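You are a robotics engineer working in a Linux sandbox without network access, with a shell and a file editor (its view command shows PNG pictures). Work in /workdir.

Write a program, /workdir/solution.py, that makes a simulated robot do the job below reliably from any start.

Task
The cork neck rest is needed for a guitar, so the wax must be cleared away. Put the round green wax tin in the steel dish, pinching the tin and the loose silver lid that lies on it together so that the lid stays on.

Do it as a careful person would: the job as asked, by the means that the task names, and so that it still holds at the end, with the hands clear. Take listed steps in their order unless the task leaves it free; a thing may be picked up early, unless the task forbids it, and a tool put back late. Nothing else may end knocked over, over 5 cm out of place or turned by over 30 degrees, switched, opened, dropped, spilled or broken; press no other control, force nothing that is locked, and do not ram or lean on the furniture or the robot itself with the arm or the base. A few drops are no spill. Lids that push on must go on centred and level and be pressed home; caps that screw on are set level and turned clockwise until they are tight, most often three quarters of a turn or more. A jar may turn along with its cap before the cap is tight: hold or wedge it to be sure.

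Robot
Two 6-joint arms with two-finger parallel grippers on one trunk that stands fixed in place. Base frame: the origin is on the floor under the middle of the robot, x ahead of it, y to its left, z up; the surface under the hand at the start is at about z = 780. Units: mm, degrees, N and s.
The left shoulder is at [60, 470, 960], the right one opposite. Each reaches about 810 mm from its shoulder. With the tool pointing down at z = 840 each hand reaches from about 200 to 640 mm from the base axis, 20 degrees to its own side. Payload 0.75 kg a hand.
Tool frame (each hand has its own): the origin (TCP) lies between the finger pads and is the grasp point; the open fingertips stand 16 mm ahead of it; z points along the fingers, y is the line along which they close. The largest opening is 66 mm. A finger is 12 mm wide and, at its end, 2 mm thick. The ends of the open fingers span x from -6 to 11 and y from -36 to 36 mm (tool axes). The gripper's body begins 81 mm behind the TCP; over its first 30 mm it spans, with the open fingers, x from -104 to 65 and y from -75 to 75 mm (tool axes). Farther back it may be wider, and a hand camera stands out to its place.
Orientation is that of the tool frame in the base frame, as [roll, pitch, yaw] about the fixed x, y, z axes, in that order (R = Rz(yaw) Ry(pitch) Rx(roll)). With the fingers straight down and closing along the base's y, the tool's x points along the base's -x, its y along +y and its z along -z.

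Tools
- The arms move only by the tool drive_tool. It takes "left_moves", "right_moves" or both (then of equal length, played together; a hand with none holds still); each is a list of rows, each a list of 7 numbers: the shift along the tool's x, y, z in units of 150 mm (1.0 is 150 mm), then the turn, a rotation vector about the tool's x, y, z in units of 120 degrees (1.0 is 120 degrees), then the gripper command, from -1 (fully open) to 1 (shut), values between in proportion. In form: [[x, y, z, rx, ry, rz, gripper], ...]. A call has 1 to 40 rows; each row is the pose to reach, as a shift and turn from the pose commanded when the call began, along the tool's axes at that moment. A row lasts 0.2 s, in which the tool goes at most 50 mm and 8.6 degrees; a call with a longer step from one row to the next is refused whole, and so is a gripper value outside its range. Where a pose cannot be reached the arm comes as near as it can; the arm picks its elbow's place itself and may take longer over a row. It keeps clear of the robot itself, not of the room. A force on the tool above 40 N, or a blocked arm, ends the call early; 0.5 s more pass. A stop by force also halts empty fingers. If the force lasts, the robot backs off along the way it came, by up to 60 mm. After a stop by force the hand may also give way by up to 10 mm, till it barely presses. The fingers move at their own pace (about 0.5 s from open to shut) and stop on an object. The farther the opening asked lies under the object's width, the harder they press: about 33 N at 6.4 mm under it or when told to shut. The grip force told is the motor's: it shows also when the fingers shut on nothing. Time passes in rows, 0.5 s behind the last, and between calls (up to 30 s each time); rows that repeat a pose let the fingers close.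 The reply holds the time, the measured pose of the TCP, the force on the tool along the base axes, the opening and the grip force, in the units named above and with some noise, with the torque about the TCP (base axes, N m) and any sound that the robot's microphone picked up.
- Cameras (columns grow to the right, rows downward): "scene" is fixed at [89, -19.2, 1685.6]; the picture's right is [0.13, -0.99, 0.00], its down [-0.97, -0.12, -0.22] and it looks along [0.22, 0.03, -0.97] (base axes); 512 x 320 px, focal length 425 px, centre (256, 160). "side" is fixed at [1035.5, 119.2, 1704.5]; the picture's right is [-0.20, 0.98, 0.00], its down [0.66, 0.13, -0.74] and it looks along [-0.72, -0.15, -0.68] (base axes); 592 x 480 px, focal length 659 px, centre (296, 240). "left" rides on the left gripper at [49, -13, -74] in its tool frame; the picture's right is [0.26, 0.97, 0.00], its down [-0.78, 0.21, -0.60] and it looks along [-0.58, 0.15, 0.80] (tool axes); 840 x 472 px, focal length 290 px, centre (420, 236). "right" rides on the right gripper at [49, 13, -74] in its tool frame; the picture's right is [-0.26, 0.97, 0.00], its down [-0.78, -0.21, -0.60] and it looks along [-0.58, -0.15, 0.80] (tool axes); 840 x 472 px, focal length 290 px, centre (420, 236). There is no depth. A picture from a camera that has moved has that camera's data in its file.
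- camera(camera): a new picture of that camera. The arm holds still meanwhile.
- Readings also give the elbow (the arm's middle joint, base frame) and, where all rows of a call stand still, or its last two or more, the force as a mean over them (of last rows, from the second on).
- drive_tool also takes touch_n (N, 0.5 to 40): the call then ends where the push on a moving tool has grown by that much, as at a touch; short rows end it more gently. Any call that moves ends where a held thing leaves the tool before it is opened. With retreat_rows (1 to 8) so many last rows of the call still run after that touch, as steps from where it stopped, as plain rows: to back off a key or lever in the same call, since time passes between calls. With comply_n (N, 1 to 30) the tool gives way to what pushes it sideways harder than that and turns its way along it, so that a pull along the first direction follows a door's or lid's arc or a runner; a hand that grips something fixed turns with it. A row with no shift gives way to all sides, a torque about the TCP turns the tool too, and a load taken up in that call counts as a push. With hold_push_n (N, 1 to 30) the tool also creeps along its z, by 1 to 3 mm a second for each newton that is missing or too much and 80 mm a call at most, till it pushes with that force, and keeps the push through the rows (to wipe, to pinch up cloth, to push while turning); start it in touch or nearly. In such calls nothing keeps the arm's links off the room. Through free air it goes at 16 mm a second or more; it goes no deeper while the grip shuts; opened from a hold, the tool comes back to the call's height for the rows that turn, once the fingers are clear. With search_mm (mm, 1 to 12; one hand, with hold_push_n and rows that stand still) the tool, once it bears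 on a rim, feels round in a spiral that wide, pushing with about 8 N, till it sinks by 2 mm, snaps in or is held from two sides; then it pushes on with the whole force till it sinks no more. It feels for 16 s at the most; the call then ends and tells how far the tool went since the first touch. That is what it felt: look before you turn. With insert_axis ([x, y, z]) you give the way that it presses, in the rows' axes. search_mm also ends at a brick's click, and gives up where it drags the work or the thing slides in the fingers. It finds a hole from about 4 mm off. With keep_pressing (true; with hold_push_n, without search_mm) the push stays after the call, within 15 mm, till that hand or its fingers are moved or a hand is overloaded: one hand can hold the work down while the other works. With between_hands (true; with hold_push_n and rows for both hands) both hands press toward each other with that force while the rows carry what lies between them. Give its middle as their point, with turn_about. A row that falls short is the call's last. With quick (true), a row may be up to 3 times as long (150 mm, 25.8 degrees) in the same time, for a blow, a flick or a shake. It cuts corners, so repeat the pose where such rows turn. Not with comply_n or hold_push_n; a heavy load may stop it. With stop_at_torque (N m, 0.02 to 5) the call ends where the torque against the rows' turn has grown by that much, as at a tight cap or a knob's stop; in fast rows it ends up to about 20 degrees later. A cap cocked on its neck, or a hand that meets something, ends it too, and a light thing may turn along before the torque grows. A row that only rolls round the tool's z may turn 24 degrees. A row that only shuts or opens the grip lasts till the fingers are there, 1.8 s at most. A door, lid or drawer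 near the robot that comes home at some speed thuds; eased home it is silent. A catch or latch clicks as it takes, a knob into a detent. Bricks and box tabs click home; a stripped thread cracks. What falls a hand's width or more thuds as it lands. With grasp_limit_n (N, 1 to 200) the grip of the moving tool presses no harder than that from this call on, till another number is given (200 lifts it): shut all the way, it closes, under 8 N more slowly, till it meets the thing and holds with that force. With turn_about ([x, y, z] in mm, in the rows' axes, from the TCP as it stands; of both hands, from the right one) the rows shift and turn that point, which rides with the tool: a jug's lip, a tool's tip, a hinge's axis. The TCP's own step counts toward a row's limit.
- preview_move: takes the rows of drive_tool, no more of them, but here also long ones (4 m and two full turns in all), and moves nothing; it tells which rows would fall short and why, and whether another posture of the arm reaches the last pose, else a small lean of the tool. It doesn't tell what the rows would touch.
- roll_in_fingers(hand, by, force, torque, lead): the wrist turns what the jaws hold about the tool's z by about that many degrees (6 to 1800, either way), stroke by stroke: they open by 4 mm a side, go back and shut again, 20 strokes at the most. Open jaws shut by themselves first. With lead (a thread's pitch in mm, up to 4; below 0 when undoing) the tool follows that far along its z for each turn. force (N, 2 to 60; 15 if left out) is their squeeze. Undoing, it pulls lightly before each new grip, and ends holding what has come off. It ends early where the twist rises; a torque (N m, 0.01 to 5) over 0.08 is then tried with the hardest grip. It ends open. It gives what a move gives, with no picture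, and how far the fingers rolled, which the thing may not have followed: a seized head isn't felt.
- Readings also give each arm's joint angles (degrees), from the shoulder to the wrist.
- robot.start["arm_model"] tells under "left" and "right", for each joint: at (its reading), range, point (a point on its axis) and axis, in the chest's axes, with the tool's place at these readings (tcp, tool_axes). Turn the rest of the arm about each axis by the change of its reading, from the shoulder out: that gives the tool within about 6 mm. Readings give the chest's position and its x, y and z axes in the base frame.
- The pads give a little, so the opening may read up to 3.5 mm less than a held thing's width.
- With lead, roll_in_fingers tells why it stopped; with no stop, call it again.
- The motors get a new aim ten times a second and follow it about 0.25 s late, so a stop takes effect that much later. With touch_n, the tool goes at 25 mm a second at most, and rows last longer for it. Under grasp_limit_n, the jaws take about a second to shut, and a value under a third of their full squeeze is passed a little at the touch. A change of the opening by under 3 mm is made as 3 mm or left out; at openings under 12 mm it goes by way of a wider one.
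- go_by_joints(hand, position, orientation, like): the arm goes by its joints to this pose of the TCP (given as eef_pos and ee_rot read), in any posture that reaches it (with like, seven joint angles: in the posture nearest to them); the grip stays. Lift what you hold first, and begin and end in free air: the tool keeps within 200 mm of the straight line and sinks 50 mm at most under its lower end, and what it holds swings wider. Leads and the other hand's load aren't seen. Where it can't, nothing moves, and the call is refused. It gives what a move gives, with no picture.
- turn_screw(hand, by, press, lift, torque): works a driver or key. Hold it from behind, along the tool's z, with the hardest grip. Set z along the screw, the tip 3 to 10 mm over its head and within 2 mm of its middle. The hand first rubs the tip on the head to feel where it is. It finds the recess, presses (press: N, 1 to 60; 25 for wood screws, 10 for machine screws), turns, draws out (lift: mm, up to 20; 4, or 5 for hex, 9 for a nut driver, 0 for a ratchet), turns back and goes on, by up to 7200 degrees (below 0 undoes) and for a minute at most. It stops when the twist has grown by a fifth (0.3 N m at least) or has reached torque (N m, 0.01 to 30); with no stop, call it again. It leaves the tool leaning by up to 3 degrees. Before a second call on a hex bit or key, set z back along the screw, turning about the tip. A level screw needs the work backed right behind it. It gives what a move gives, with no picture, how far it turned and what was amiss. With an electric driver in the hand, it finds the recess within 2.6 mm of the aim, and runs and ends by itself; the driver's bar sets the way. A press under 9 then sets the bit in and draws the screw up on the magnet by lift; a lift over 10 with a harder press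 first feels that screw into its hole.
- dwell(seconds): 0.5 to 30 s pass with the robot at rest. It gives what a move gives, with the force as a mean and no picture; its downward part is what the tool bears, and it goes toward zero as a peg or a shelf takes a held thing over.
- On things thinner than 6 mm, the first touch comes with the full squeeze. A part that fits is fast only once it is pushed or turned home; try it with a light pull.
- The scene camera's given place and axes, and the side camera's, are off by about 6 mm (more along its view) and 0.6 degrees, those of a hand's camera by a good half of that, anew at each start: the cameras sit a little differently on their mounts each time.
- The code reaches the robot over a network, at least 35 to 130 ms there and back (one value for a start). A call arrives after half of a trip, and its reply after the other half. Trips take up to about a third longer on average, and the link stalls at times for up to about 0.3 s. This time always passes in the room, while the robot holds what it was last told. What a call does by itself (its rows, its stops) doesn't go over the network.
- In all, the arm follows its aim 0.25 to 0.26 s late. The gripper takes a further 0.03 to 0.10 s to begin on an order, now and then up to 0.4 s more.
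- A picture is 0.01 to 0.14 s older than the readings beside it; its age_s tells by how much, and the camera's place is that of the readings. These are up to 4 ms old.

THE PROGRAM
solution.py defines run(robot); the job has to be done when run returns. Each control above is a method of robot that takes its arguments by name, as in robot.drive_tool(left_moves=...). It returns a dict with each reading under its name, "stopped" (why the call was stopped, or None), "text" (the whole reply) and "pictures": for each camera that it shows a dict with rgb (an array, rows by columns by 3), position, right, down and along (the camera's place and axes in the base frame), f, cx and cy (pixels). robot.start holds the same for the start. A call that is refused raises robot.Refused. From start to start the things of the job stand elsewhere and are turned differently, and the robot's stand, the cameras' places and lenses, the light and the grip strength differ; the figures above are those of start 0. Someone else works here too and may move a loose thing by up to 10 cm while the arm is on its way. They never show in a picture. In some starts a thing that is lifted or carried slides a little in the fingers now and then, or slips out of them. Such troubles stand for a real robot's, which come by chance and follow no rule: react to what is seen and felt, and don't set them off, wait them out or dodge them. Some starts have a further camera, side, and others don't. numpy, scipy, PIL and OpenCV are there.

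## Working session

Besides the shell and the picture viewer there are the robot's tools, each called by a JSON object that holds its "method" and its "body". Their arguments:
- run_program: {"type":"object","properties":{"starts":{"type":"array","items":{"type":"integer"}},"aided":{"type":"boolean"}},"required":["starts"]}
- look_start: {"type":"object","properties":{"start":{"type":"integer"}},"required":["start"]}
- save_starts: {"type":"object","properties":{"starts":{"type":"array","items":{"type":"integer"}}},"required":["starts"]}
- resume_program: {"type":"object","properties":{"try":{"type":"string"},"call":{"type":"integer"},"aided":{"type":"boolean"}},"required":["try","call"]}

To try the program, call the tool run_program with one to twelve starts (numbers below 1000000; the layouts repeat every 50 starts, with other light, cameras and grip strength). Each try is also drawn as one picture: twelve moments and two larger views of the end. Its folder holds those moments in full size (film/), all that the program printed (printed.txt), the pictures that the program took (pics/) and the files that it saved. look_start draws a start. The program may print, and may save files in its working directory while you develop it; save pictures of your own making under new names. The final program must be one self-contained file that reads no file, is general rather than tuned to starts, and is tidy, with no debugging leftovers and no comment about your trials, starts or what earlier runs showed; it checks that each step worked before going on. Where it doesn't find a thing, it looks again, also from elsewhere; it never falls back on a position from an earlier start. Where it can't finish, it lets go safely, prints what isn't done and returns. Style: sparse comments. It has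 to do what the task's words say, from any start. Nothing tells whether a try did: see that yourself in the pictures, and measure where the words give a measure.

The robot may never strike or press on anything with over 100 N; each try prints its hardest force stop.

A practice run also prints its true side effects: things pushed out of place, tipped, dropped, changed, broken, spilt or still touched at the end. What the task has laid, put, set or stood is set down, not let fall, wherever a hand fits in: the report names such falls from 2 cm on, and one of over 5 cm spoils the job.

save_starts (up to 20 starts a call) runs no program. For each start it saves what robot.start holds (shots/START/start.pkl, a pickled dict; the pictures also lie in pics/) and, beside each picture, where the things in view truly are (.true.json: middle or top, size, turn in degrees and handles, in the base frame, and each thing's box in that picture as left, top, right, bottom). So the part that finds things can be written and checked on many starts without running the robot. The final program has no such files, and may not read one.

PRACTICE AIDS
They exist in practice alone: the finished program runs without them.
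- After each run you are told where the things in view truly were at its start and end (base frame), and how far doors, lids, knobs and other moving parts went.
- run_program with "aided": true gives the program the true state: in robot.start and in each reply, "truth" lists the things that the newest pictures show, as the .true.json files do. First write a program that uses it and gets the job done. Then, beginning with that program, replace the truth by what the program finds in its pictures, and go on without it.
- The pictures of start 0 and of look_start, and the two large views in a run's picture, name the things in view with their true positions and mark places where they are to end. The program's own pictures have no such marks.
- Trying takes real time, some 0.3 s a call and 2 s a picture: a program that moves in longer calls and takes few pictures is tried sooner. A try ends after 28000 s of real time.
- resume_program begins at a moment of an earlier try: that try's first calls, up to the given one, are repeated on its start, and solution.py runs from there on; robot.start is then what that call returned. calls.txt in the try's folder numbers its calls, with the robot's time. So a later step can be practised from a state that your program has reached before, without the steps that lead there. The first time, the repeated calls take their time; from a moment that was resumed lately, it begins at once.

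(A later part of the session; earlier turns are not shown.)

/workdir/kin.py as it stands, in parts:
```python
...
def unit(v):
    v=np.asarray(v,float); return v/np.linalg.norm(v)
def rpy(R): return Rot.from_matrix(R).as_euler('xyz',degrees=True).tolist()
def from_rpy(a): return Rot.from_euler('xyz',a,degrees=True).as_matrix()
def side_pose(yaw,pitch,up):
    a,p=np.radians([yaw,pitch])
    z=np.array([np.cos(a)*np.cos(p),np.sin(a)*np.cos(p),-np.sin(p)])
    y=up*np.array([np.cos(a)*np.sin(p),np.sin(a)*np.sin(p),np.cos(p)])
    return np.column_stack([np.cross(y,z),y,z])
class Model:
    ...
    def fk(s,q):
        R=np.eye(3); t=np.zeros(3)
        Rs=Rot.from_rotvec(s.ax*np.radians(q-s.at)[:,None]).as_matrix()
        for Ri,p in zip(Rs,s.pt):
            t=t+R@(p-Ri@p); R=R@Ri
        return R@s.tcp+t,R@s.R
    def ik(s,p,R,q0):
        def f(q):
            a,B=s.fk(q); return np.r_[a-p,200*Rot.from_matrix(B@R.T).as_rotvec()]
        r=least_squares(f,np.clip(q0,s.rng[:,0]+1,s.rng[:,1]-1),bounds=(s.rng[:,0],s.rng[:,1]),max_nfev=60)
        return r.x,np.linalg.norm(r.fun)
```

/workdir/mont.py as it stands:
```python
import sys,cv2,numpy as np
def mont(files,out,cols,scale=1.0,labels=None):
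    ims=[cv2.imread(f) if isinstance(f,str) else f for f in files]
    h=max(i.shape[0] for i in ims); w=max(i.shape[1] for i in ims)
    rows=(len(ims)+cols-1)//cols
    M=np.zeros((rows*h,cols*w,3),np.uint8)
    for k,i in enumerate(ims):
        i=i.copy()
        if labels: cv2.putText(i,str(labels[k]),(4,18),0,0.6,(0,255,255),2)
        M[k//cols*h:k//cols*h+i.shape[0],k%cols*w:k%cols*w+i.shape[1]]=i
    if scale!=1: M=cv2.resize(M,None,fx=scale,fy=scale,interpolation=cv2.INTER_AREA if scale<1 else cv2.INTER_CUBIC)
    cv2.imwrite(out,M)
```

View /workdir/pics/e1.png

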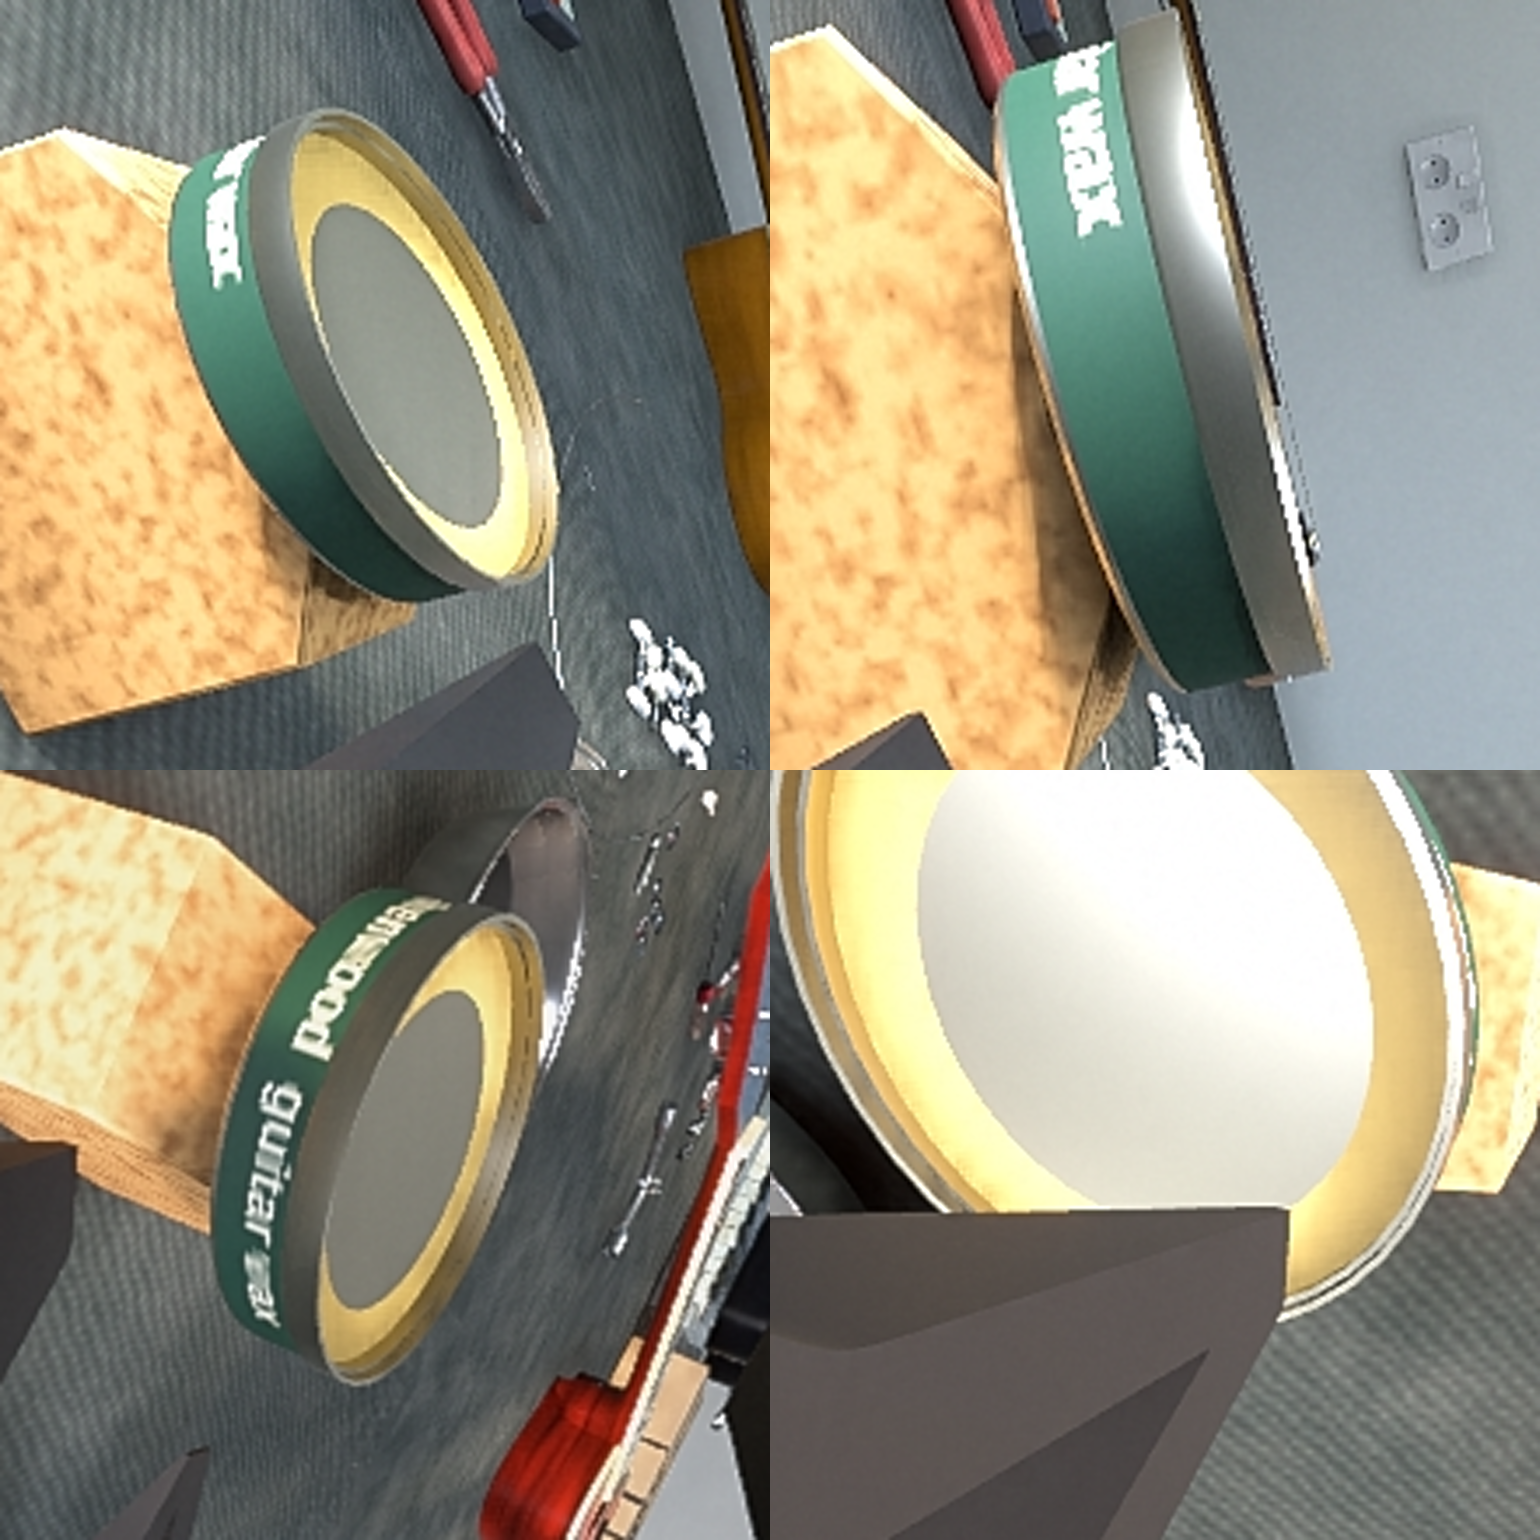

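```bash
cd /workdir; cat > explore2.py <<'E'
import pickle
def show(r,h):
    print(h,r[h+'_eef_pos'],r[h+'_ee_rot'],r[h+'_joint angles'],r[h+'_wrist_force'],r[h+'_opening'],r['stopped'])
def look_at(hand,eye,target,upv):
    s=1 if hand=='right' else -1
    C=np.column_stack([unit([-0.26*s,0.97,0]),unit([-0.78,-0.21*s,-0.6]),unit([-0.58,-0.15*s,0.8])])
    a=unit(np.array(target,float)-eye); r=unit(np.cross(a,upv)); d=np.cross(a,r)
    R=Rot.from_matrix(np.column_stack([r,d,a])@C.T).as_matrix()
    return np.array(eye)-R@[49,13*s,-74],R
def run(robot):
    log=[]
    def go(h,p,R,like=None):
        try:
            kw=dict(like=like) if like else {}
            r=robot.go_by_joints(hand=h,position=list(map(float,p)),orientation=rpy(R),**kw)
            print('goal',np.round(p,1),np.round(rpy(R),1)); show(r,h); return r
        except robot.Refused as e: print('refused',e)
    go('left',[400,400,1050],from_rpy([180,0,180]))
    R=side_pose(15,0,1); p=np.array([400,60,1000.])
    r=go('right',p,R,[63,56,0,77,44,-52,59])
    log.append((p.copy(),R,r['right_eef_pos'],r['right_ee_rot'],r['right_joint angles'],r['right_wrist_force']))
    for ax in (1,2,0):
        for d in [3]*5+[-3]*8+[3]*3:
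            v=np.zeros(3); v[ax]=d
            r=robot.drive_tool(right_moves=[[*(v/150),0,0,0,-1]]); p=p+R@v
            log.append((p.copy(),R,r['right_eef_pos'],r['right_ee_rot'],r['right_joint angles'],r['right_wrist_force']))
    r=robot.dwell(seconds=2); log.append((p.copy(),R,r['right_eef_pos'],r['right_ee_rot'],r['right_joint angles'],r['right_wrist_force']))
    pickle.dump((log,robot.start['arm_model']),open('log2.pkl','wb'))
    tgt=p-R[:,2]*40
    for dist in (230,):
        eye=tgt+R[:,0]*dist
        pl,Rl=look_at('left',eye,tgt+R[:,2]*0+[0,0,-80],[0,0,1])
        go('left',pl,Rl)
        robot.camera(camera='left')
    for g in (-1,-0.5,0,0.3,1):
        r=robot.drive_tool(right_moves=[[0,0,0,0,0,0,g]]*3); show(r,'right')
        robot.camera(camera='right'); robot.camera(camera='left')
    r=robot.drive_tool(right_moves=[[0,0,0,0,0,0,-1]]*3)
    go('left',[400,400,1050],from_rpy([180,0,180]))
    dish=np.array([603,-78,800.])
    for pitch,back,up in ((30,130,120),(30,100,80),(10,150,100)):
        R=side_pose(25,pitch,1); h=unit([R[0,2],R[1,2],0])
        go('right',dish-h*back+[0,0,up],R)
        robot.camera(camera='right')
E
cat kin.py explore2.py > solution.py
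```

```text
(no output)
```

{"method": "run_program", "body": {"starts": [2], "aided": true}}

```text
start 2: the program ran to its end; ended at 61 s after 76 calls; force stops 0; side effects: none; picture: runs/004_start2/film.png
truly, at the start (base frame, mm): open wax tin middle [500.0, 100.0, 874.0], turned -90.0 degrees; steel parts dish middle [603.0, -78.0, 801.0], turned 110.0 degrees; wax tin lid middle [500.0, 100.0, 884.0], turned -90.0 degrees; cork neck rest middle [500.0, 100.0, 822.0], turned -90.0 degrees
truly, at the end (base frame, mm): open wax tin middle [500.0, 100.0, 874.0], turned -90.0 degrees; steel parts dish middle [603.0, -78.0, 801.0], turned 110.0 degrees; wax tin lid middle [500.0, 100.0, 884.0], turned -90.0 degrees; cork neck rest middle [500.0, 100.0, 822.0], turned -90.0 degrees; loose string post middle [789.0, -174.0, 783.0], turned -151.0 degrees; loose string post middle [801.0, -158.0, 783.0], turned -175.0 degrees; loose string post middle [806.0, -174.0, 783.0], turned -128.0 degrees; loose string post middle [808.0, -132.0, 783.0], turned -176.0 degrees; loose string post middle [816.0, -113.0, 783.0], turned 167.0 degrees; loose string post middle [817.0, -124.0, 783.0], turned 172.0 degrees; loose string post middle [819.0, -151.0, 783.0], turned 174.0 degrees; loose string post middle [819.0, -170.0, 783.0], turned -123.0 degrees; loose string post middle [799.0, -281.0, 783.0], turned -164.0 degrees; loose string post middle [827.0, -145.0, 783.0], turned 177.0 degrees; loose string post middle [829.0, -137.0, 783.0], turned -179.0 degrees; loose string post middle [826.0, -193.0, 783.0], turned -178.0 degrees
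goal [ 400  400 1050] [180.   0. 180.]
left [404.0, 397.6, 1039.2] [179.7, -1.4, 179.9] [11.9, -0.4, 0.0, 94.5, 0.0, 87.3, 11.7] [15.7, -3.5, 4.2] 66.0 None
goal [ 400.   60. 1000.] [ 90.   0. 105.]
right [400.1, 58.1, 991.6] [90.8, 0.8, 105.1] [72.8, 40.7, 0.0, 80.2, 72.7, -62.2, 34.2] [-4.2, -18.2, 3.6] 66.0 None
refused it found no way there; nothing moved
right [400.4, 58.2, 979.6] [91.4, 1.3, 104.9] [72.8, 41.9, 0.0, 80.1, 72.9, -62.4, 34.5] [-0.8, -5.3, -1.9] 66.0 None
right [400.5, 58.4, 980.1] [91.4, 1.4, 104.9] [72.8, 41.9, 0.0, 80.0, 72.9, -62.4, 34.3] [-1.5, -4.8, -1.4] 50.0 None
right [400.5, 58.5, 980.6] [91.3, 1.5, 104.9] [72.8, 41.9, 0.0, 79.9, 72.9, -62.4, 34.2] [-1.0, -6.2, -0.9] 33.0 None
right [400.6, 58.7, 980.9] [91.3, 1.5, 104.9] [72.8, 41.9, 0.0, 79.9, 72.9, -62.4, 34.1] [-1.4, -6.6, -1.3] 23.0 None
right [400.6, 58.9, 981.3] [91.3, 1.3, 104.9] [72.8, 41.9, 0.0, 79.8, 72.9, -62.4, 34.2] [-1.3, -5.9, -0.9] 0.0 None
goal [ 400  400 1050] [180.   0. 180.]
left [400.2, 399.8, 1042.2] [179.8, -1.3, 179.9] [11.6, -1.4, 0.0, 95.1, 0.0, 87.6, 11.5] [2.5, -0.5, 0.0] 66.0 None
goal [ 485.2 -132.9  920. ] [120.   0. 115.]
right [483.9, -133.2, 898.4] [121.8, 0.7, 115.0] [44.6, 21.9, 0.0, 113.2, 56.4, -20.4, 45.3] [10.6, 11.7, -8.8] 65.9 None
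goal [ 512.4 -120.3  880. ] [120.   0. 115.]
right [507.5, -122.7, 872.7] [121.1, -0.1, 115.2] [43.2, 28.6, 0.0, 108.2, 47.5, -20.9, 54.0] [-9.4, -7.6, 6.1] 65.9 None
goal [ 467.1 -141.4  900. ] [100.   0. 115.]
right [467.8, -143.0, 891.8] [101.3, 0.1, 114.6] [46.9, 28.4, 0.0, 123.6, 27.6, -53.2, 77.0] [5.7, 4.3, 1.9] 65.9 None
```

```bash
cd /workdir; ls runs/004_start2 runs/004_start2/pics | tr '\n' ' '; cat > t2.py <<'E'
from kin import *
import pickle,glob
np.set_printoptions(precision=1,suppress=True,linewidth=200)
log,am=pickle.load(open(glob.glob('runs/004_start2/**/log2.pkl',recursive=True)[0],'rb'))
s=pickle.load(open('shots/2/start.pkl','rb')); m=Model(s,'right')
for p,R,pm,rm,q,f in log:
    q=np.array(q)[m.idx]
    qc,_=m.ik(p,R,q)
    print(p,np.array(pm),R.T@(np.array(pm)-p),'dq',q-qc,'F',np.array(f),'fkerr',m.fk(q)[0]-pm)
E
python3 t2.py
```

```text
runs/004_start2: calls.txt film film.png log2.pkl pics printed.txt solution.py  runs/004_start2/pics: 000_left.json 000_left.png 000_right.json 000_right.png 000_scene.json 000_scene.png 000_side.json 000_side.png 061_left.json 061_left.png 063_right.json 063_right.png 064_left.json 064_left.png 066_right.json 066_right.png 067_left.json 067_left.png 069_right.json 069_right.png 070_left.json 070_left.png 073_right.json 073_right.png 074_left.json 074_left.png 076_right.json 076_right.png 077_left.json 077_left.png 082_right.json 082_right.png 084_right.json 084_right.png 086_right.json 086_right.png [ 400.   60. 1000.] [400.1  58.1 991.6] [-1.9 -8.4 -0.4] dq [-0.1  0.2  0.9  0.1  0.3  0.1] F [ -4.2 -18.2   3.6] fkerr [ 0.1 -0.   0.1]
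[ 400.   60. 1003.] [400.2  58.  991.7] [ -2.  -11.3  -0.3] dq [-0.1  0.6  0.7  0.3  0.1  0.1] F [ -4.9 -15.7   2.5] fkerr [ 0.4 -0.3 -0.6]
[ 400.   60. 1006.] [400.2  57.9 991.4] [ -2.1 -14.6  -0.4] dq [-0.1  0.9  0.7  0.2 -0.   0.3] F [ -4.8 -13.2   0. ] fkerr [ 0.5 -0.1  0.1]
[ 400.   60. 1009.] [400.3  58.2 991.1] [ -1.8 -17.9  -0.2] dq [-0.1  1.2  0.7  0.3 -0.   0.4] F [ -3.5 -10.5  -0.7] fkerr [ 0.5 -0.4  0.1]
[ 400.   60. 1012.] [400.4  58.5 991.3] [ -1.6 -20.7  -0. ] dq [-0.1  1.5  0.7  0.3  0.1  0.3] F [-3.3 -9.2 -2.3] fkerr [ 0.4 -0.2 -0.4]
[ 400.   60. 1015.] [400.7  58.9 991.9] [ -1.2 -23.1   0.4] dq [-0.1  1.8  0.5  0.4  0.1  0.1] F [-2.7 -8.  -3.4] fkerr [ 0.4 -0.1 -0. ]
[ 400.   60. 1012.] [400.6  59.1 992.2] [ -1.  -19.8   0.3] dq [-0.   1.5  0.4  0.6  0.2 -0.3] F [-1.7 -8.3 -0.6] fkerr [-0.4  0.3 -0.3]
[ 400.   60. 1009.] [400.2  59.3 992.6] [ -0.7 -16.4   0. ] dq [-0.   1.2  0.3  0.7  0.3 -0.1] F [0.7 1.5 0.2] fkerr [-0.1  0.3 -0.5]
[ 400.   60. 1006.] [400.3  59.8 993.1] [ -0.3 -12.9   0.2] dq [-0.   0.9  0.2  0.7  0.4 -0.2] F [-0.4 -3.2  2.3] fkerr [-0.2  0.1 -0.5]
[ 400.   60. 1003.] [400.4  60.1 994.3] [-0.  -8.7  0.4] dq [-0.   0.6  0.1  0.6  0.4 -0.1] F [1.2 1.5 2.7] fkerr [-0.4  0.1 -0.7]
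[ 400.   60. 1000.] [400.4  60.1 994.7] [-0.  -5.3  0.4] dq [-0.   0.3  0.1  0.6  0.4 -0.1] F [ 0.7 -0.9  5. ] fkerr [-0.4  0.1 -0.4]
[400.  60. 997.] [400.4  60.1 991.7] [-0.  -5.3  0.4] dq [-0.   0.3 -0.   0.6  0.4 -0.1] F [0.6 1.2 4.8] fkerr [-0.3  0.3  0.1]
[400.  60. 994.] [400.3  60.3 989.1] [ 0.2 -4.9  0.4] dq [-0.   0.3  0.   0.6  0.5 -0.1] F [0.1 0.3 5.3] fkerr [-0.2 -0.1 -0.6]
[400.  60. 991.] [400.2  59.8 986.1] [-0.2 -4.9  0.1] dq [-0.   0.3 -0.1  0.6  0.4 -0. ] F [1.7 2.7 5.5] fkerr [-0.   0.4  0.1]
[400.  60. 994.] [400.2  59.6 985.2] [-0.4 -8.8  0.1] dq [-0.   0.6  0.1  0.4  0.3  0.4] F [1.7 4.2 3.7] fkerr [-0.1  0.3  0.4]
[400.  60. 997.] [400.2  59.5 984.8] [ -0.5 -12.2   0.1] dq [-0.   1.   0.2  0.3  0.1  0.4] F [2.8 4.6 0.9] fkerr [-0.1  0.4 -0.3]
[ 400.   60. 1000.] [400.5  59.3 984. ] [ -0.8 -16.    0.3] dq [-0.   1.3  0.3  0.3  0.   0.3] F [ 0.8  0.  -1. ] fkerr [-0.3  0.3 -0. ]
[ 402.9   60.8 1000. ] [401.   59.6 983.5] [ -0.6 -16.5  -2.1] dq [ 0.2  1.   0.8  0.4 -0.1  0.3] F [-2.8 -6.4  0.2] fkerr [ 0.  -0.2 -0.2]
[ 405.8   61.6 1000. ] [403.9  60.4 986.8] [ -0.6 -13.2  -2.1] dq [ 0.2  0.7  0.6  0.5 -0.   0.2] F [ -5.2 -14.6   1.3] fkerr [0.1 0.1 0.2]
[ 408.7   62.3 1000. ] [407.4  60.7 990. ] [ -1.2 -10.   -1.7] dq [ 0.2  0.4  0.6  0.5 -0.   0.2] F [ -7.  -16.2   2.8] fkerr [-0.3  0.4  0.2]
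[ 411.6   63.1 1000. ] [409.9  62.  990.8] [-0.6 -9.2 -1.9] dq [ 0.1  0.4  0.5  0.6 -0.   0.1] F [ -7.4 -17.4   3. ] fkerr [ 0.4 -0.1 -0.1]
[ 414.5   63.9 1000. ] [413.6  62.6 990.3] [-1.  -9.7 -1.2] dq [0.1 0.4 0.5 0.6 0.  0.2] F [ -7.3 -17.8   4.1] fkerr [-0.4  0.1 -0.1]
[ 411.6   63.1 1000. ] [413.1  63.1 990.5] [-0.4 -9.5  1.5] dq [-0.2  0.7 -0.   0.5  0.4  0. ] F [1.5 1.2 3.1] fkerr [ 0.1 -0.4 -0.3]
[ 408.7   62.3 1000. ] [410.4  63.  988.5] [  0.2 -11.5   1.8] dq [-0.1  1.  -0.2  0.5  0.5 -0.2] F [4.1 7.3 1.7] fkerr [-0.2 -0.  -0.5]
[ 405.8   61.6 1000. ] [407.9  62.1 985.3] [ -0.  -14.7   2.2] dq [-0.2  1.3 -0.2  0.4  0.4 -0.1] F [4.1 8.7 0.5] fkerr [ 0.3 -0.4 -0.1]
[ 402.9   60.8 1000. ] [404.8  61.6 982.8] [  0.3 -17.2   2.1] dq [-0.2  1.6 -0.2  0.3  0.4 -0.1] F [ 5.  10.1 -1.2] fkerr [ 0.4 -0.2 -0.2]
[ 400.   60. 1000.] [400.8  61.2 979.7] [  1.  -20.3   1.1] dq [-0.1  1.8 -0.   0.3  0.4 -0.1] F [ 5.3 13.4 -3.4] fkerr [ 0.3 -0.1  0.1]
[ 397.1   59.2 1000. ] [399.   59.9 976.9] [  0.2 -23.1   2. ] dq [-0.2  2.1 -0.1  0.2  0.5 -0.1] F [ 5.8 14.4 -2.5] fkerr [-0.   0.5  0.1]
[ 394.2   58.4 1000. ] [395.6  59.9 975. ] [  1.  -25.    1.7] dq [-0.1  2.3 -0.1  0.2  0.4 -0.1] F [ 7.  15.2 -4.7] fkerr [-0.3 -0.1 -0.3]
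[ 391.3   57.7 1000. ] [392.9  58.4 972. ] [  0.3 -28.    1.7] dq [-0.2  2.5 -0.   0.3  0.4 -0. ] F [ 6.4 17.7 -5.2] fkerr [ 0.3 -0.1  0.4]
[ 394.2   58.4 1000. ] [392.1  58.6 972.1] [  0.7 -27.9  -2. ] dq [ 0.2  2.2  0.5  0.3 -0.   0.1] F [ 1.   2.7 -5.5] fkerr [ 0.3 -0.   0.5]
[ 397.1   59.2 1000. ] [396.1  57.5 973. ] [ -1.4 -27.   -1.4] dq [0.1 2.  0.8 0.4 0.  0.3] F [-3.8 -5.2 -4.5] fkerr [-0.2  0.4 -0. ]
[ 400.   60. 1000.] [398.3  58.6 975.3] [ -0.9 -24.7  -2. ] dq [ 0.2  1.7  0.9  0.5 -0.1  0.2] F [-3.8 -6.6 -2.7] fkerr [-0.3  0.   0.4]
[ 399.2   62.9 1000. ] [398.9  61.  980.8] [ -1.7 -19.2  -0.8] dq [0.  1.2 0.8 0.2 0.1 0.2] F [-4.  -9.6 -1.4] fkerr [-0.1  0.2  0.1]
[ 398.4   65.8 1000. ] [399.2  63.2 986. ] [ -2.7 -14.    0.1] dq [-0.2  0.8  0.7  0.3  0.1  0.2] F [ -3.8 -12.4   0.3] fkerr [ 0.5 -0.   0.2]
[ 397.7   68.7 1000. ] [398.5  66.  990.4] [-2.8 -9.6  0.1] dq [-0.1  0.3  0.8  0.3  0.1  0.2] F [ -4.3 -17.5   2. ] fkerr [ 0.1 -0.1  0.1]
[ 396.9   71.6 1000. ] [398.2  69.  992. ] [-2.8 -8.   0.6] dq [-0.2  0.3  0.7  0.4  0.1  0.1] F [ -5.3 -18.7   3. ] fkerr [ 0.4 -0.4 -0.4]
[ 396.1   74.5 1000. ] [397.8  71.6 992.1] [-3.2 -7.9  0.9] dq [-0.2  0.2  0.7  0.3  0.2  0.3] F [ -4.4 -18.6   3.3] fkerr [-0.3  0.3  0.4]
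[ 396.9   71.6 1000. ] [397.8  71.7 990.9] [-0.1 -9.1  0.9] dq [-0.   0.9 -0.2  0.6  0.1 -0.2] F [0.9 5.8 3. ] fkerr [-0.2  0.3 -0.5]
[ 397.7   68.7 1000. ] [397.   70.3 986.5] [  1.7 -13.5  -0.2] dq [ 0.2  1.3 -0.4  0.7  0.1 -0.3] F [0.6 9.3 0.7] fkerr [-0.   0.2 -0.1]
[ 398.4   65.8 1000. ] [397.8  67.4 980.9] [  1.7 -19.1  -0.2] dq [ 0.1  1.8 -0.3  0.7  0.1 -0.3] F [ 2.8 13.1 -0.8] fkerr [ 0.2 -0.1 -0. ]
[ 399.2   62.9 1000. ] [399.   63.5 974.8] [  0.6 -25.2  -0.1] dq [ 0.1  2.1  0.   0.5  0.1 -0.1] F [ 4.6 16.7 -5.3] fkerr [-0.3  0.2  0.8]
[ 400.   60. 1000.] [399.6  60.6 970.2] [  0.7 -29.8  -0.2] dq [ 0.1  2.6  0.1  0.6  0.  -0.1] F [ 4.  19.7 -6.9] fkerr [ 0.1 -0.   0.5]
[ 400.8   57.1 1000. ] [400.2  57.7 968.4] [  0.7 -31.6  -0.4] dq [0.1 2.7 0.2 0.5 0.1 0.1] F [ 6.3 19.8 -8.5] fkerr [ 0.2 -0.2  0.1]
[ 401.6   54.2 1000. ] [401.   55.5 968.8] [  1.4 -31.2  -0.2] dq [ 0.2  2.9 -0.   0.6  0.1 -0.1] F [ 5.8 19.8 -8.3] fkerr [-0.3  0.  -0.4]
[ 402.3   51.3 1000. ] [401.5  52.4 968.8] [  1.3 -31.2  -0.5] dq [ 0.1  2.8  0.   0.6  0.  -0. ] F [ 5.2 19.3 -8.5] fkerr [ 0.1 -0.2 -0. ]
[ 401.6   54.2 1000. ] [401.8  52.5 969.7] [ -1.7 -30.3  -0.2] dq [-0.   2.4  0.8  0.3  0.1  0.4] F [-1.  -4.  -6.3] fkerr [-0.1 -0.  -0.3]
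[ 400.8   57.1 1000. ] [401.3  54.7 973.2] [ -2.5 -26.8  -0.1] dq [-0.1  1.9  1.   0.2  0.1  0.4] F [-2.3 -5.1 -4.3] fkerr [ 0.1 -0.3 -0.6]
[ 400.   60. 1000.] [400.5  57.7 978.2] [ -2.4 -21.8  -0.1] dq [-0.1  1.4  0.9  0.3  0.1  0.4] F [-1.  -8.4 -2.3] fkerr [ 0.  -0.   0.8]
[ 400.   60. 1000.] [400.4  58.  979.2] [ -2.  -20.8  -0.1] dq [-0.1  1.4  0.8  0.3  0.1  0.4] F [-1.8 -6.5 -1.5] fkerr [ 0.2 -0.   0.4]
```

```bash
cd /workdir; python3 -c "
from mont import mont
d='runs/004_start2/pics/'
mont([d+n+'.png' for n in ['063_right','069_right','076_right','082_right','084_right','086_right']],'pics/e1.png',2)
"
```

```text
(no output)
```

View /workdir/pics/e1.png

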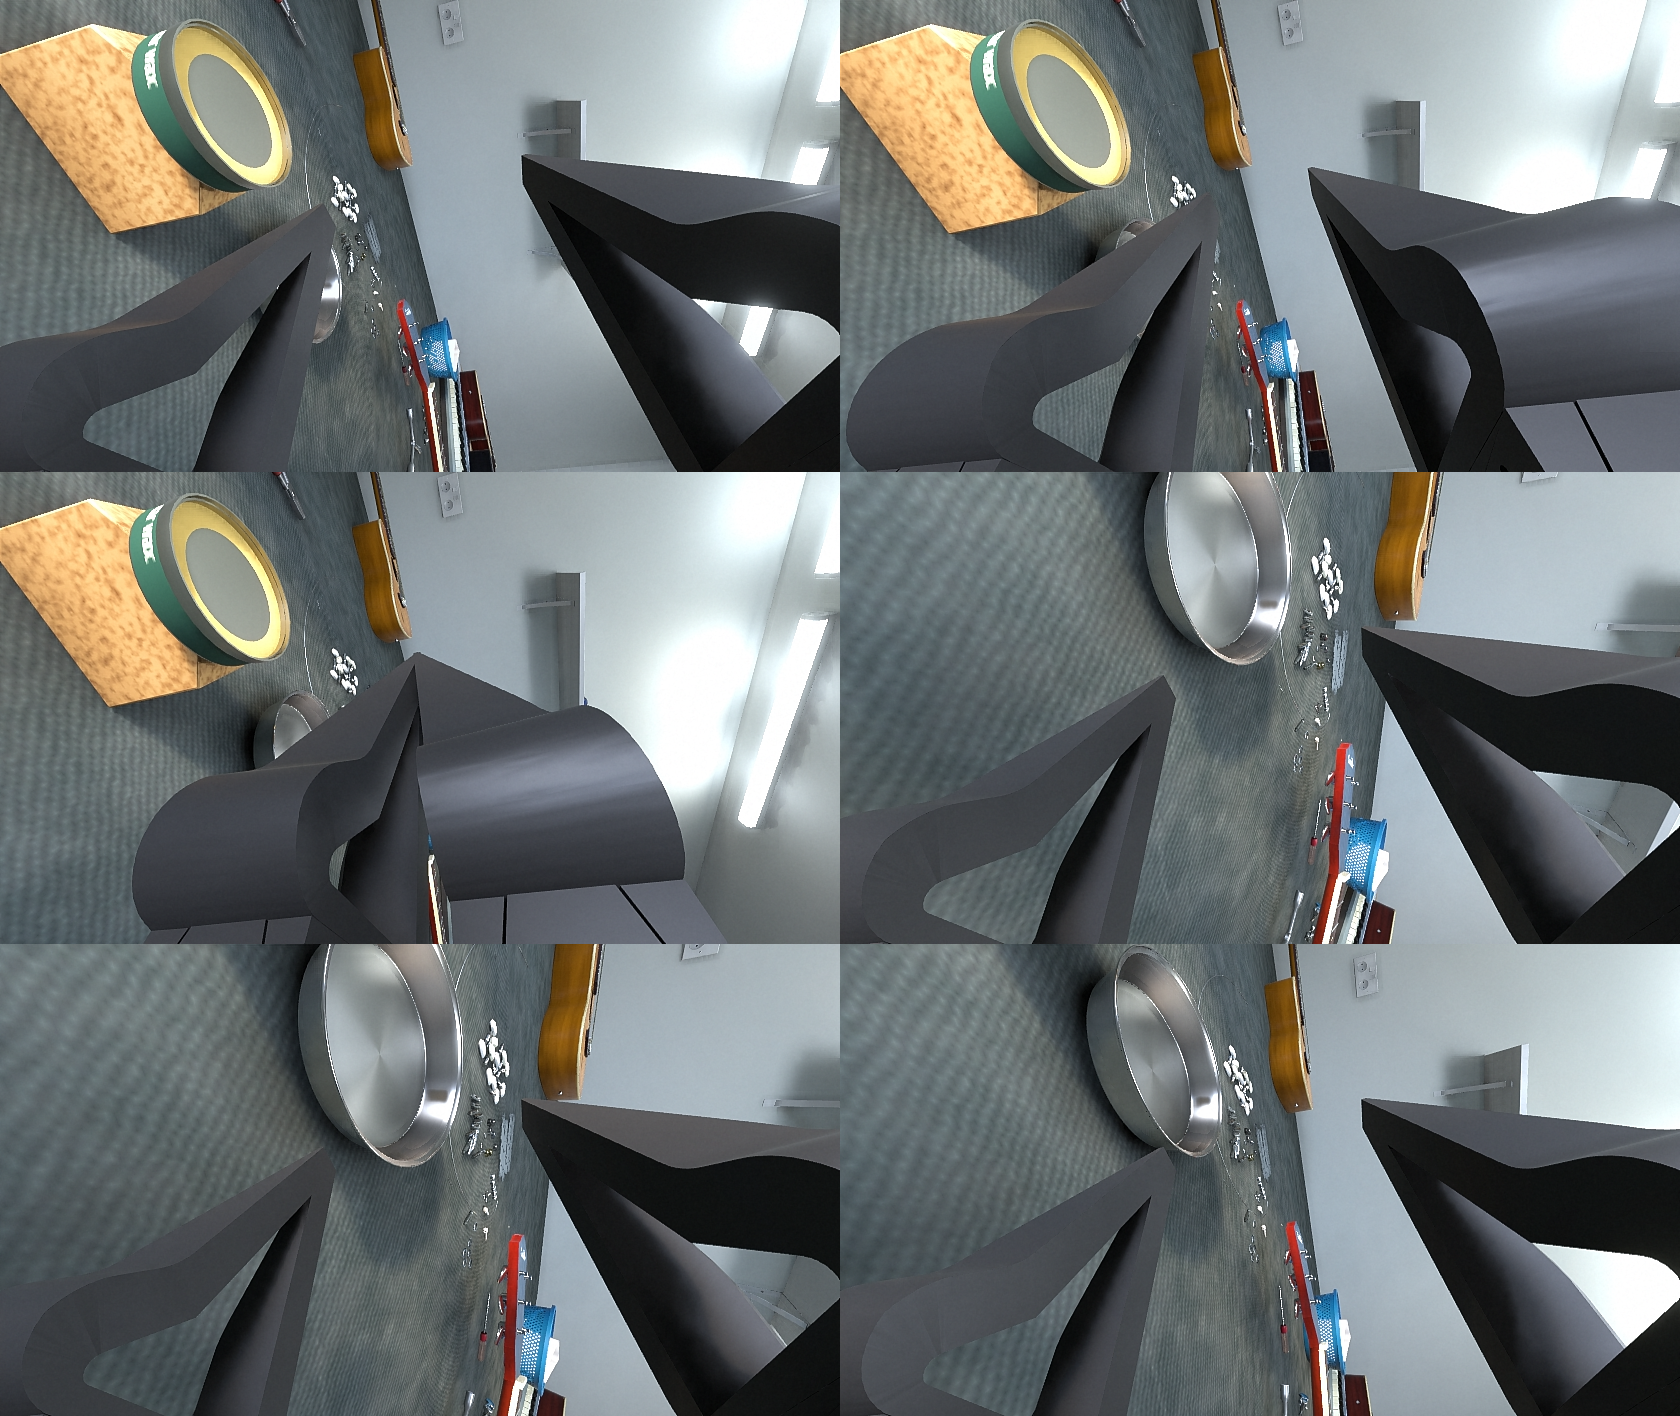

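```bash
cd /workdir; cat > arm0.py <<'E'

class Arm:
    def __init__(s,robot,hand):
        s.robot,s.hand=robot,hand
        s.m=Model(robot.start,hand)
        s.read(robot.start)
        s.cmd=(s.p.copy(),s.R.copy())
        s.grip=-1.0
        s.sag=np.array([0,1.5,0.3,0.45,0.22,0.05])
        s.play=np.array([0.17,1.3,0.6,0.2,0.22,0.27])
        s.way=np.zeros(6)
    def read(s,r):
        h=s.hand
        s.p=np.array(r[h+'_eef_pos']); s.R=from_rpy(r[h+'_ee_rot'])
        s.q=s.m.ik(s.p,s.R,np.array(r[h+'_joint angles'])[s.m.idx])[0]
        s.opening=r[h+'_opening']; s.force=np.array(r[h+'_wrist_force']); s.last=r
    def jump(s,p,R,like=None):
        kw=dict(like=list(np.insert(like,2,0.).astype(float))) if like is not None else {}
        r=s.robot.go_by_joints(hand=s.hand,position=list(map(float,p)),orientation=rpy(R),**kw)
        s.cmd=(np.array(p,float),R); s.read(r)
    def send(s,poses,grips=None,**kw):
        p0,R0=s.cmd
        rows=[[*(R0.T@(p-p0)/150),*(Rot.from_matrix(R0.T@R).as_rotvec(degrees=True)/120),s.grip if grips is None else grips[i]] for i,(p,R) in enumerate(poses)]
        r=s.robot.drive_tool(**{s.hand+'_moves':[list(map(float,x)) for x in rows]},**kw)
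        s.cmd=poses[-1]; s.read(r)
        if r['stopped']: print('STOP',r['stopped'],r['text'][:300])
        return r
    def step(s,p,R,mm=12,deg=4):
        rv=Rot.from_matrix(s.R.T@R).as_rotvec()
        n=int(max(1,np.ceil(np.linalg.norm(p-s.p)/mm),np.ceil(np.degrees(np.linalg.norm(rv))/deg)))
        q=q0=s.q; poses=[]; run_=np.zeros(6)
        for k in range(1,n+1):
            qn,e=s.m.ik(s.p+(p-s.p)*k/n,s.R@Rot.from_rotvec(rv*k/n).as_matrix(),q)
            d=qn-q; w=np.where(np.abs(d)>0.03,np.sign(d),0)
            run_=np.where(w*run_>0,run_+d,d*np.abs(w))
            qc=qn-s.sag+s.play*w; q=qn
            poses.append(s.m.fk(qc))
        s.send(poses+poses[-1:])
        moved=(np.abs(run_)>0.25)&(np.abs(s.q-q)<np.abs(run_)*0.8)
        old=s.sag.copy()
        s.sag=np.where(moved|((w!=0)&((s.q-q)*w<0)),s.sag+(s.q-q),s.sag)
        print('  step err',np.round(s.p-p,1),'dq',np.round(s.q-q,2),'w',w.astype(int),'off',np.round(s.q-qc,2))
    def move(s,p,R,tol=1.0,tries=4,**kw):
        for k in range(tries):
            s.step(p,R,**kw)
            if np.linalg.norm(s.p-p)<tol: break
    def fingers(s,mm,n=2,**kw):
        s.grip=float(np.clip(1-mm/33,-1,1))
        return s.send([s.cmd]*n,**kw)
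E
cat > explore3.py <<'E'
def run(robot):
    np.set_printoptions(precision=2,suppress=True,linewidth=200)
    T={t['name']:np.array(t['centre']) for t in robot.start['truth']}
    L,A=Arm(robot,'left'),Arm(robot,'right')
    tin=T['open wax tin']+[0,0,1.5]; dish=T['steel parts dish']
    L.jump([380,420,1060],from_rpy([180,0,180]))
    if abs(dish[0]-603)<1:
        A.jump([400,-60,1010],side_pose(15,0,1),[63,56,77,44,-52,59])
        L.jump([296,75,1023],side_pose(-60,0,1))
        robot.camera(camera='left')
        L.jump([380,420,1060],from_rpy([180,0,180]))
    R=side_pose(15,0,1); z=R[:,2]; x=R[:,0]
    A.jump(tin-z*125+x*15+[0,0,110],R,[63,56,77,44,-52,59])
    robot.camera(camera='scene')
    A.move(tin-z*125+x*15+[0,0,70],R); robot.camera(camera='right')
    A.move(tin-z*105+[0,0,15],R); robot.camera(camera='right')
    A.move(tin-z*85+[0,0,15],R); robot.camera(camera='right')
    A.move(tin-z*110+[0,0,90],R)
    R=side_pose(25,5,1); z=R[:,2]; x=R[:,0]; h=unit([z[0],z[1],0])
    A.move(dish-h*70+x*25+[0,0,165],R,tol=5,mm=15); robot.camera(camera='right')
    R=side_pose(25,30,1)
    A.move(dish-h*50+[0,0,100],R); robot.camera(camera='right')
E
cat kin.py arm0.py explore3.py > solution.py
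```

```text
(no output)
```

{"method": "run_program", "body": {"starts": [2,0], "aided": true}}

```text
start 2: the program ran to its end; ended at 42 s after 31 calls; force stops 0; side effects: none; picture: runs/005_start2/film.png
truly, at the start (base frame, mm): open wax tin middle [500.0, 100.0, 874.0], turned -90.0 degrees; steel parts dish middle [603.0, -78.0, 801.0], turned 110.0 degrees; wax tin lid middle [500.0, 100.0, 884.0], turned -90.0 degrees; cork neck rest middle [500.0, 100.0, 822.0], turned -90.0 degrees
truly, at the end (base frame, mm): open wax tin middle [500.0, 100.0, 874.0], turned -90.0 degrees; steel parts dish middle [603.0, -78.0, 801.0], turned 110.0 degrees; wax tin lid middle [500.0, 100.0, 884.0], turned -90.0 degrees; cork neck rest middle [500.0, 100.0, 822.0], turned -90.0 degrees; loose string post middle [789.0, -174.0, 783.0], turned -151.0 degrees; loose string post middle [801.0, -158.0, 783.0], turned -175.0 degrees; loose string post middle [808.0, -132.0, 783.0], turned -176.0 degrees; loose string post middle [806.0, -174.0, 783.0], turned -128.0 degrees; loose string post middle [816.0, -113.0, 783.0], turned 167.0 degrees; loose string post middle [817.0, -124.0, 783.0], turned 172.0 degrees; loose string post middle [819.0, -151.0, 783.0], turned 174.0 degrees; loose string post middle [819.0, -170.0, 783.0], turned -123.0 degrees; loose string post middle [827.0, -145.0, 783.0], turned 177.0 degrees; loose string post middle [829.0, -137.0, 783.0], turned -179.0 degrees; loose string post middle [826.0, -193.0, 783.0], turned -178.0 degrees; worm peg middle [847.0, -42.0, 783.0], turned 38.0 degrees
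r [-1.7  1.1  0.9] dq [ 0.23  0.06 -0.33  0.33 -0.18 -0.17] w [ 1  1 -1 -1 -1  1] off [ 0.06  0.26  0.57  0.98  0.26 -0.39]
  step err [-1.  -0.7 -1.4] dq [ 0.03 -0.04  0.64 -0.69 -0.15  0.41] w [-1 -1  1 -1  1  1] off [ 0.2   2.82  0.01  0.29 -0.33  0.02]
  step err [-0.6  1.2 -0.8] dq [-0.    0.04  0.18 -0.51  0.27  0.3 ] w [ 0  1 -1  1  1 -1] off [ 0.03  0.3   0.75  0.07 -0.06  0.45]
  step err [-0.3  0.5 -0.9] dq [ 0.02 -0.04 -0.03  0.33  0.32 -0.49] w [ 0 -1 -1  1 -1 -1] off [ 0.05  2.82  0.72  0.39  0.43 -0.04]
  step err [-0.1 -0.   1.5] dq [-0.05 -0.26  0.37 -0.47  0.07  0.19] w [-1  1 -1 -1 -1  1] off [0.15 0.   1.12 0.32 0.5  0.1 ]
  step err [-1.   0.1 -1.3] dq [ 0.15  0.19 -0.19  0.34 -0.18 -0.43] w [ 1  1 -1  1 -1 -1] off [-0.05  0.19  0.93  0.26  0.32  0.21]
  step err [-0.4 -1.3 -2.5] dq [-0.02  0.07  0.48 -0.31 -0.11  0.09] w [-1 -1  1 -1  1  1] off [ 0.12  2.86  0.21  0.35 -0.05  0.19]
  step err [0.7 0.6 1.6] dq [-0.06  0.   -0.23 -0.11 -0.01 -0.55] w [ 0 -1 -1  1  1 -1] off [-0.08  2.86  0.71  0.15 -0.06  0.18]
  step err [ 0.5 -0.9  0.3] dq [-0.11 -0.12  0.36 -0.43 -0.07 -0.41] w [-1  1 -1 -1  1 -1] off [ 0.04  0.14  1.06  0.12 -0.13  0.31]
  step err [-1.2  1.  -0.2] dq [ 0.1  -0.07  0.12 -0.09  0.2   0.28] w [ 1  1 -1  1  1  1] off [-0.2   0.07  1.18  0.06  0.07  0.06]
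  step err [ 0.5  0.9 -0.9] dq [-0.02  0.3  -0.43  0.05  0.07 -0.03] w [-1  1 -1  1 -1 -1] off [0.02 0.37 0.75 0.1  0.38 0.56]
  step err [-0.2 -0.7 -2.9] dq [ 0.02  0.26  0.03  0.04 -0.13 -0.07] w [ 0 -1  1 -1 -1  1] off [-0.11  2.93  0.02  0.49  0.25 -0.04]
  step err [-1.7  0.6  0.2] dq [ 0.23  0.   -0.13  0.36 -0.16 -0.17] w [ 1 -1  1  1  0 -1] off [-0.07  2.94 -0.11  0.46 -0.01  0.33]
  step err [ 0.6 -0.2  0.7] dq [-0.11 -0.04  0.23 -0.65 -0.05  0.35] w [-1  0  1 -1  1  1] off [ 0.16  1.6   0.12  0.21 -0.12  0.14]
  step err [ 0.2 -0.1  4.7] dq [-0.1  -0.5  -0.   -0.26  0.26 -0.32] w [-1 -1  1 -1  1  1] off [ 0.17  2.44 -0.12  0.6   0.14 -0.53]
  step err [ 0.6 -0.4 -2. ] dq [ 0.07  0.31 -0.11  0.14 -0.43 -0.07] w [-1  1 -1  1  1 -1] off [ 0.23  0.15  0.97  0.33 -0.29 -0.06]
  step err [-0.7 -1.1 -1.8] dq [-0.11 -0.02  0.31 -0.81  0.18  0.62] w [-1 -1  1 -1  1  1] off [ 0.12  2.73  0.09 -0.08 -0.12  0.02]
  step err [ 0.5 -0.2  1.8] dq [-0.11 -0.15  0.14 -1.84  0.02  1.62] w [ 1  0 -1  1 -1 -1] off [-0.22  1.28  1.11 -1.5   0.34  1.56]
  step err [1.5 1.3 0. ] dq [ 0.02  0.32 -0.53  0.51 -0.02 -0.39] w [ 1  1 -1  1  0 -1] off [-0.2   0.45  0.58 -0.99  0.1   1.16]

start 0: the program ran to its end; ended at 35 s after 27 calls; force stops 0; side effects: none; picture: runs/005_start0/film.png
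truly, at the start (base frame, mm): open wax tin middle [400.0, 100.0, 874.0], turned -90.0 degrees; steel parts dish middle [306.0, -73.0, 801.0], turned 127.0 degrees; wax tin lid middle [400.0, 100.0, 884.0], turned -90.0 degrees; cork neck rest middle [400.0, 100.0, 822.0], turned -90.0 degrees
truly, at the end (base frame, mm): open wax tin middle [400.0, 100.0, 874.0], turned -90.0 degrees; steel parts dish middle [306.0, -73.0, 801.0], turned 127.0 degrees; wax tin lid middle [400.0, 100.0, 884.0], turned -90.0 degrees; cork neck rest middle [400.0, 100.0, 822.0], turned -90.0 degrees; polishing cloth middle [590.0, 580.0, 787.0], its own corners [[502.0, 633.0, 783.0], [521.0, 498.0, 786.0], [679.0, 516.0, 787.0], [658.0, 665.0, 784.0]], 95% lying open; loose string post middle [689.0, -174.0, 783.0], turned -151.0 degrees
 1.4 2. ] dq [-0.04  0.07 -0.45 -0.1  -0.02 -0.44] w [ 1  1 -1 -1 -1  1] off [-0.21  0.27  0.45  0.55  0.42 -0.66]
  step err [-0.9  0.2 -0.1] dq [ 0.11  0.13 -0.16  0.06 -0.22  0.36] w [ 1 -1  1  1  0  1] off [-0.1   3.   -0.46  0.21 -0.02 -0.31]
  step err [-0.6  0.6  0.7] dq [ 0.04  0.03  0.02 -0.34 -0.12  0.74] w [-1  1  0 -1  1  1] off [ 0.17  0.43  0.16  0.21 -0.14  0.08]
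  step err [ 0.5 -1.3 -1.7] dq [-0.05  0.    0.17  0.29  0.06 -0.21] w [-1  0  0  1  1 -1] off [ 0.13  1.73  0.31  0.1  -0.07  0.4 ]
  step err [ 0.2 -0.   0.3] dq [-0.03 -0.04  0.01 -0.01  0.02  0.48] w [ 1  0 -1 -1 -1  1] off [-0.19  1.69  0.76  0.2   0.33  0.34]
  step err [ 0.7 -1.1 -0.7] dq [-0.07 -0.01  0.1   0.14 -0.05  0.05] w [-1  1 -1 -1  1 -1] off [ 0.08  0.42  0.86  0.34 -0.16  0.45]
  step err [-0.8  1.1 -0.4] dq [ 0.06  0.06 -0.03 -0.18  0.16 -0.12] w [ 1  0 -1 -1  1 -1] off [-0.2   1.78  0.83  0.16  0.    0.33]
  step err [-0.3  0.8  0.8] dq [ 0.03 -0.04 -0.11 -0.01  0.09  0.16] w [-1 -1  0  1 -1  1] off [ 0.11  2.98  0.15 -0.06  0.37  0.07]
  step err [ 1.7 -1.1 -3.2] dq [-0.18  0.35 -0.06  0.01 -0.02 -0.23] w [-1  1  1  0 -1 -1] off [-0.07  0.78 -0.4   0.14  0.34  0.22]
  step err [ 1.2 -1.8 -0.5] dq [-0.11 -0.1   0.24  0.16 -0.12  0.09] w [ 1 -1  1  1 -1 -1] off [-0.34  2.92 -0.16  0.1   0.25  0.54]
  step err [-0.3  2.8  0.6] dq [-0.    0.15 -0.36 -0.34  0.38 -0.1 ] w [ 1  1 -1 -1  1 -1] off [-0.34  0.47  0.68  0.16  0.19  0.44]
  step err [0.2 0.9 0.4] dq [-0.02 -0.08 -0.19  0.25  0.33 -0.31] w [ 0 -1  1  1 -1  1] off [-0.19  2.84 -0.35  0.34  0.58 -0.32]
  step err [-2.5  1.9  6.4] dq [ 0.37 -0.59 -0.16 -0.31 -0.41  0.2 ] w [ 1 -1  1 -1  0  1] off [ 0.03  2.33 -0.51  0.44 -0.05 -0.12]
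  step err [-1.7 -2.2 -5.5] dq [ 0.43  0.68  0.17  0.79 -0.39 -0.37] w [-1  1  1  1  1 -1] off [ 0.81  0.41 -0.34  0.83 -0.25  0.05]
  step err [1.2 0.2 1.6] dq [-0.1  -0.02 -0.39  0.39 -0.17 -0.16] w [-1 -1 -1 -1  1  1] off [ 0.71  2.32  0.3   0.83 -0.42 -0.28]
  step err [3.8 0.7 2. ] dq [-0.71 -0.19 -0.3  -0.2   0.52 -0.26] w [-1 -1 -1  1  1 -1] off [-0.    2.12  0.39  0.23  0.11  0.  ]
  step err [ 0.3 -3.6 -7.1] dq [-0.02  0.88  0.39 -0.12 -0.32  0.59] w [ 1  1  1  1 -1  1] off [-0.36  0.4  -0.42  0.11  0.23  0.05]
  step err [-0.5  0.7 -1.2] dq [ 0.01  0.17 -0.   -0.26  0.2   0.07] w [ 0 -1 -1  1  1 -1] off [-0.18  2.29  0.38 -0.16 -0.01  0.07]
  step err [ 0.2 -0.2  0.9] dq [ 0.04 -0.06  0.02 -0.04 -0.21  0.28] w [ 0 -1  0  1 -1 -1] off [-0.15  2.23 -0.2  -0.2   0.21  0.35]
```

```bash
cd /workdir; ls runs/005_start2/pics/*.png | tr '\n' ' '; cat > t3.py <<'E'
from kin import *
import json,cv2,glob
f=sorted(glob.glob('runs/005_start2/pics/*_left.png'))[1]
P={k:np.array(v) for k,v in json.load(open(f[:-3]+'json')).items()}
im=cv2.imread(f)
# rectify to the right tool's y-z plane
R=side_pose(15,0,1); p=np.array([400,-60,1000.])
S=5
zz,yy=np.meshgrid(np.arange(-180,60,1/S),np.arange(100,-100,-1/S))
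X=p+zz[...,None]*R[:,2]+yy[...,None]*R[:,1]+5*R[:,0]-P['position']
d=X@P['along']
o=cv2.remap(im,(X@P['right']/d*P['f']+P['cx']).astype('f4'),(X@P['down']/d*P['f']+P['cy']).astype('f4'),cv2.INTER_CUBIC)
o=(255*(o/255.)**0.6).astype('u1')
for z in range(-180,60,20): cv2.line(o,((z+180)*S,0),((z+180)*S,1000),(0,255,255),1); cv2.putText(o,str(z),((z+180)*S,15),0,.5,(0,0,255),1)
for y in range(-100,100,20): cv2.line(o,(0,(100-y)*S),(1200,(100-y)*S),(0,255,255),1); cv2.putText(o,str(y),(0,(100-y)*S),0,.5,(0,0,255),1)
cv2.imwrite('pics/e1.png',o)
E
python3 t3.py
```

```text
runs/005_start2/pics/000_left.png runs/005_start2/pics/000_right.png runs/005_start2/pics/000_scene.png runs/005_start2/pics/000_side.png runs/005_start2/pics/005_left.png runs/005_start2/pics/009_scene.png runs/005_start2/pics/014_right.png runs/005_start2/pics/020_right.png runs/005_start2/pics/026_right.png runs/005_start2/pics/031_right.png runs/005_start2/pics/037_right.png 
```

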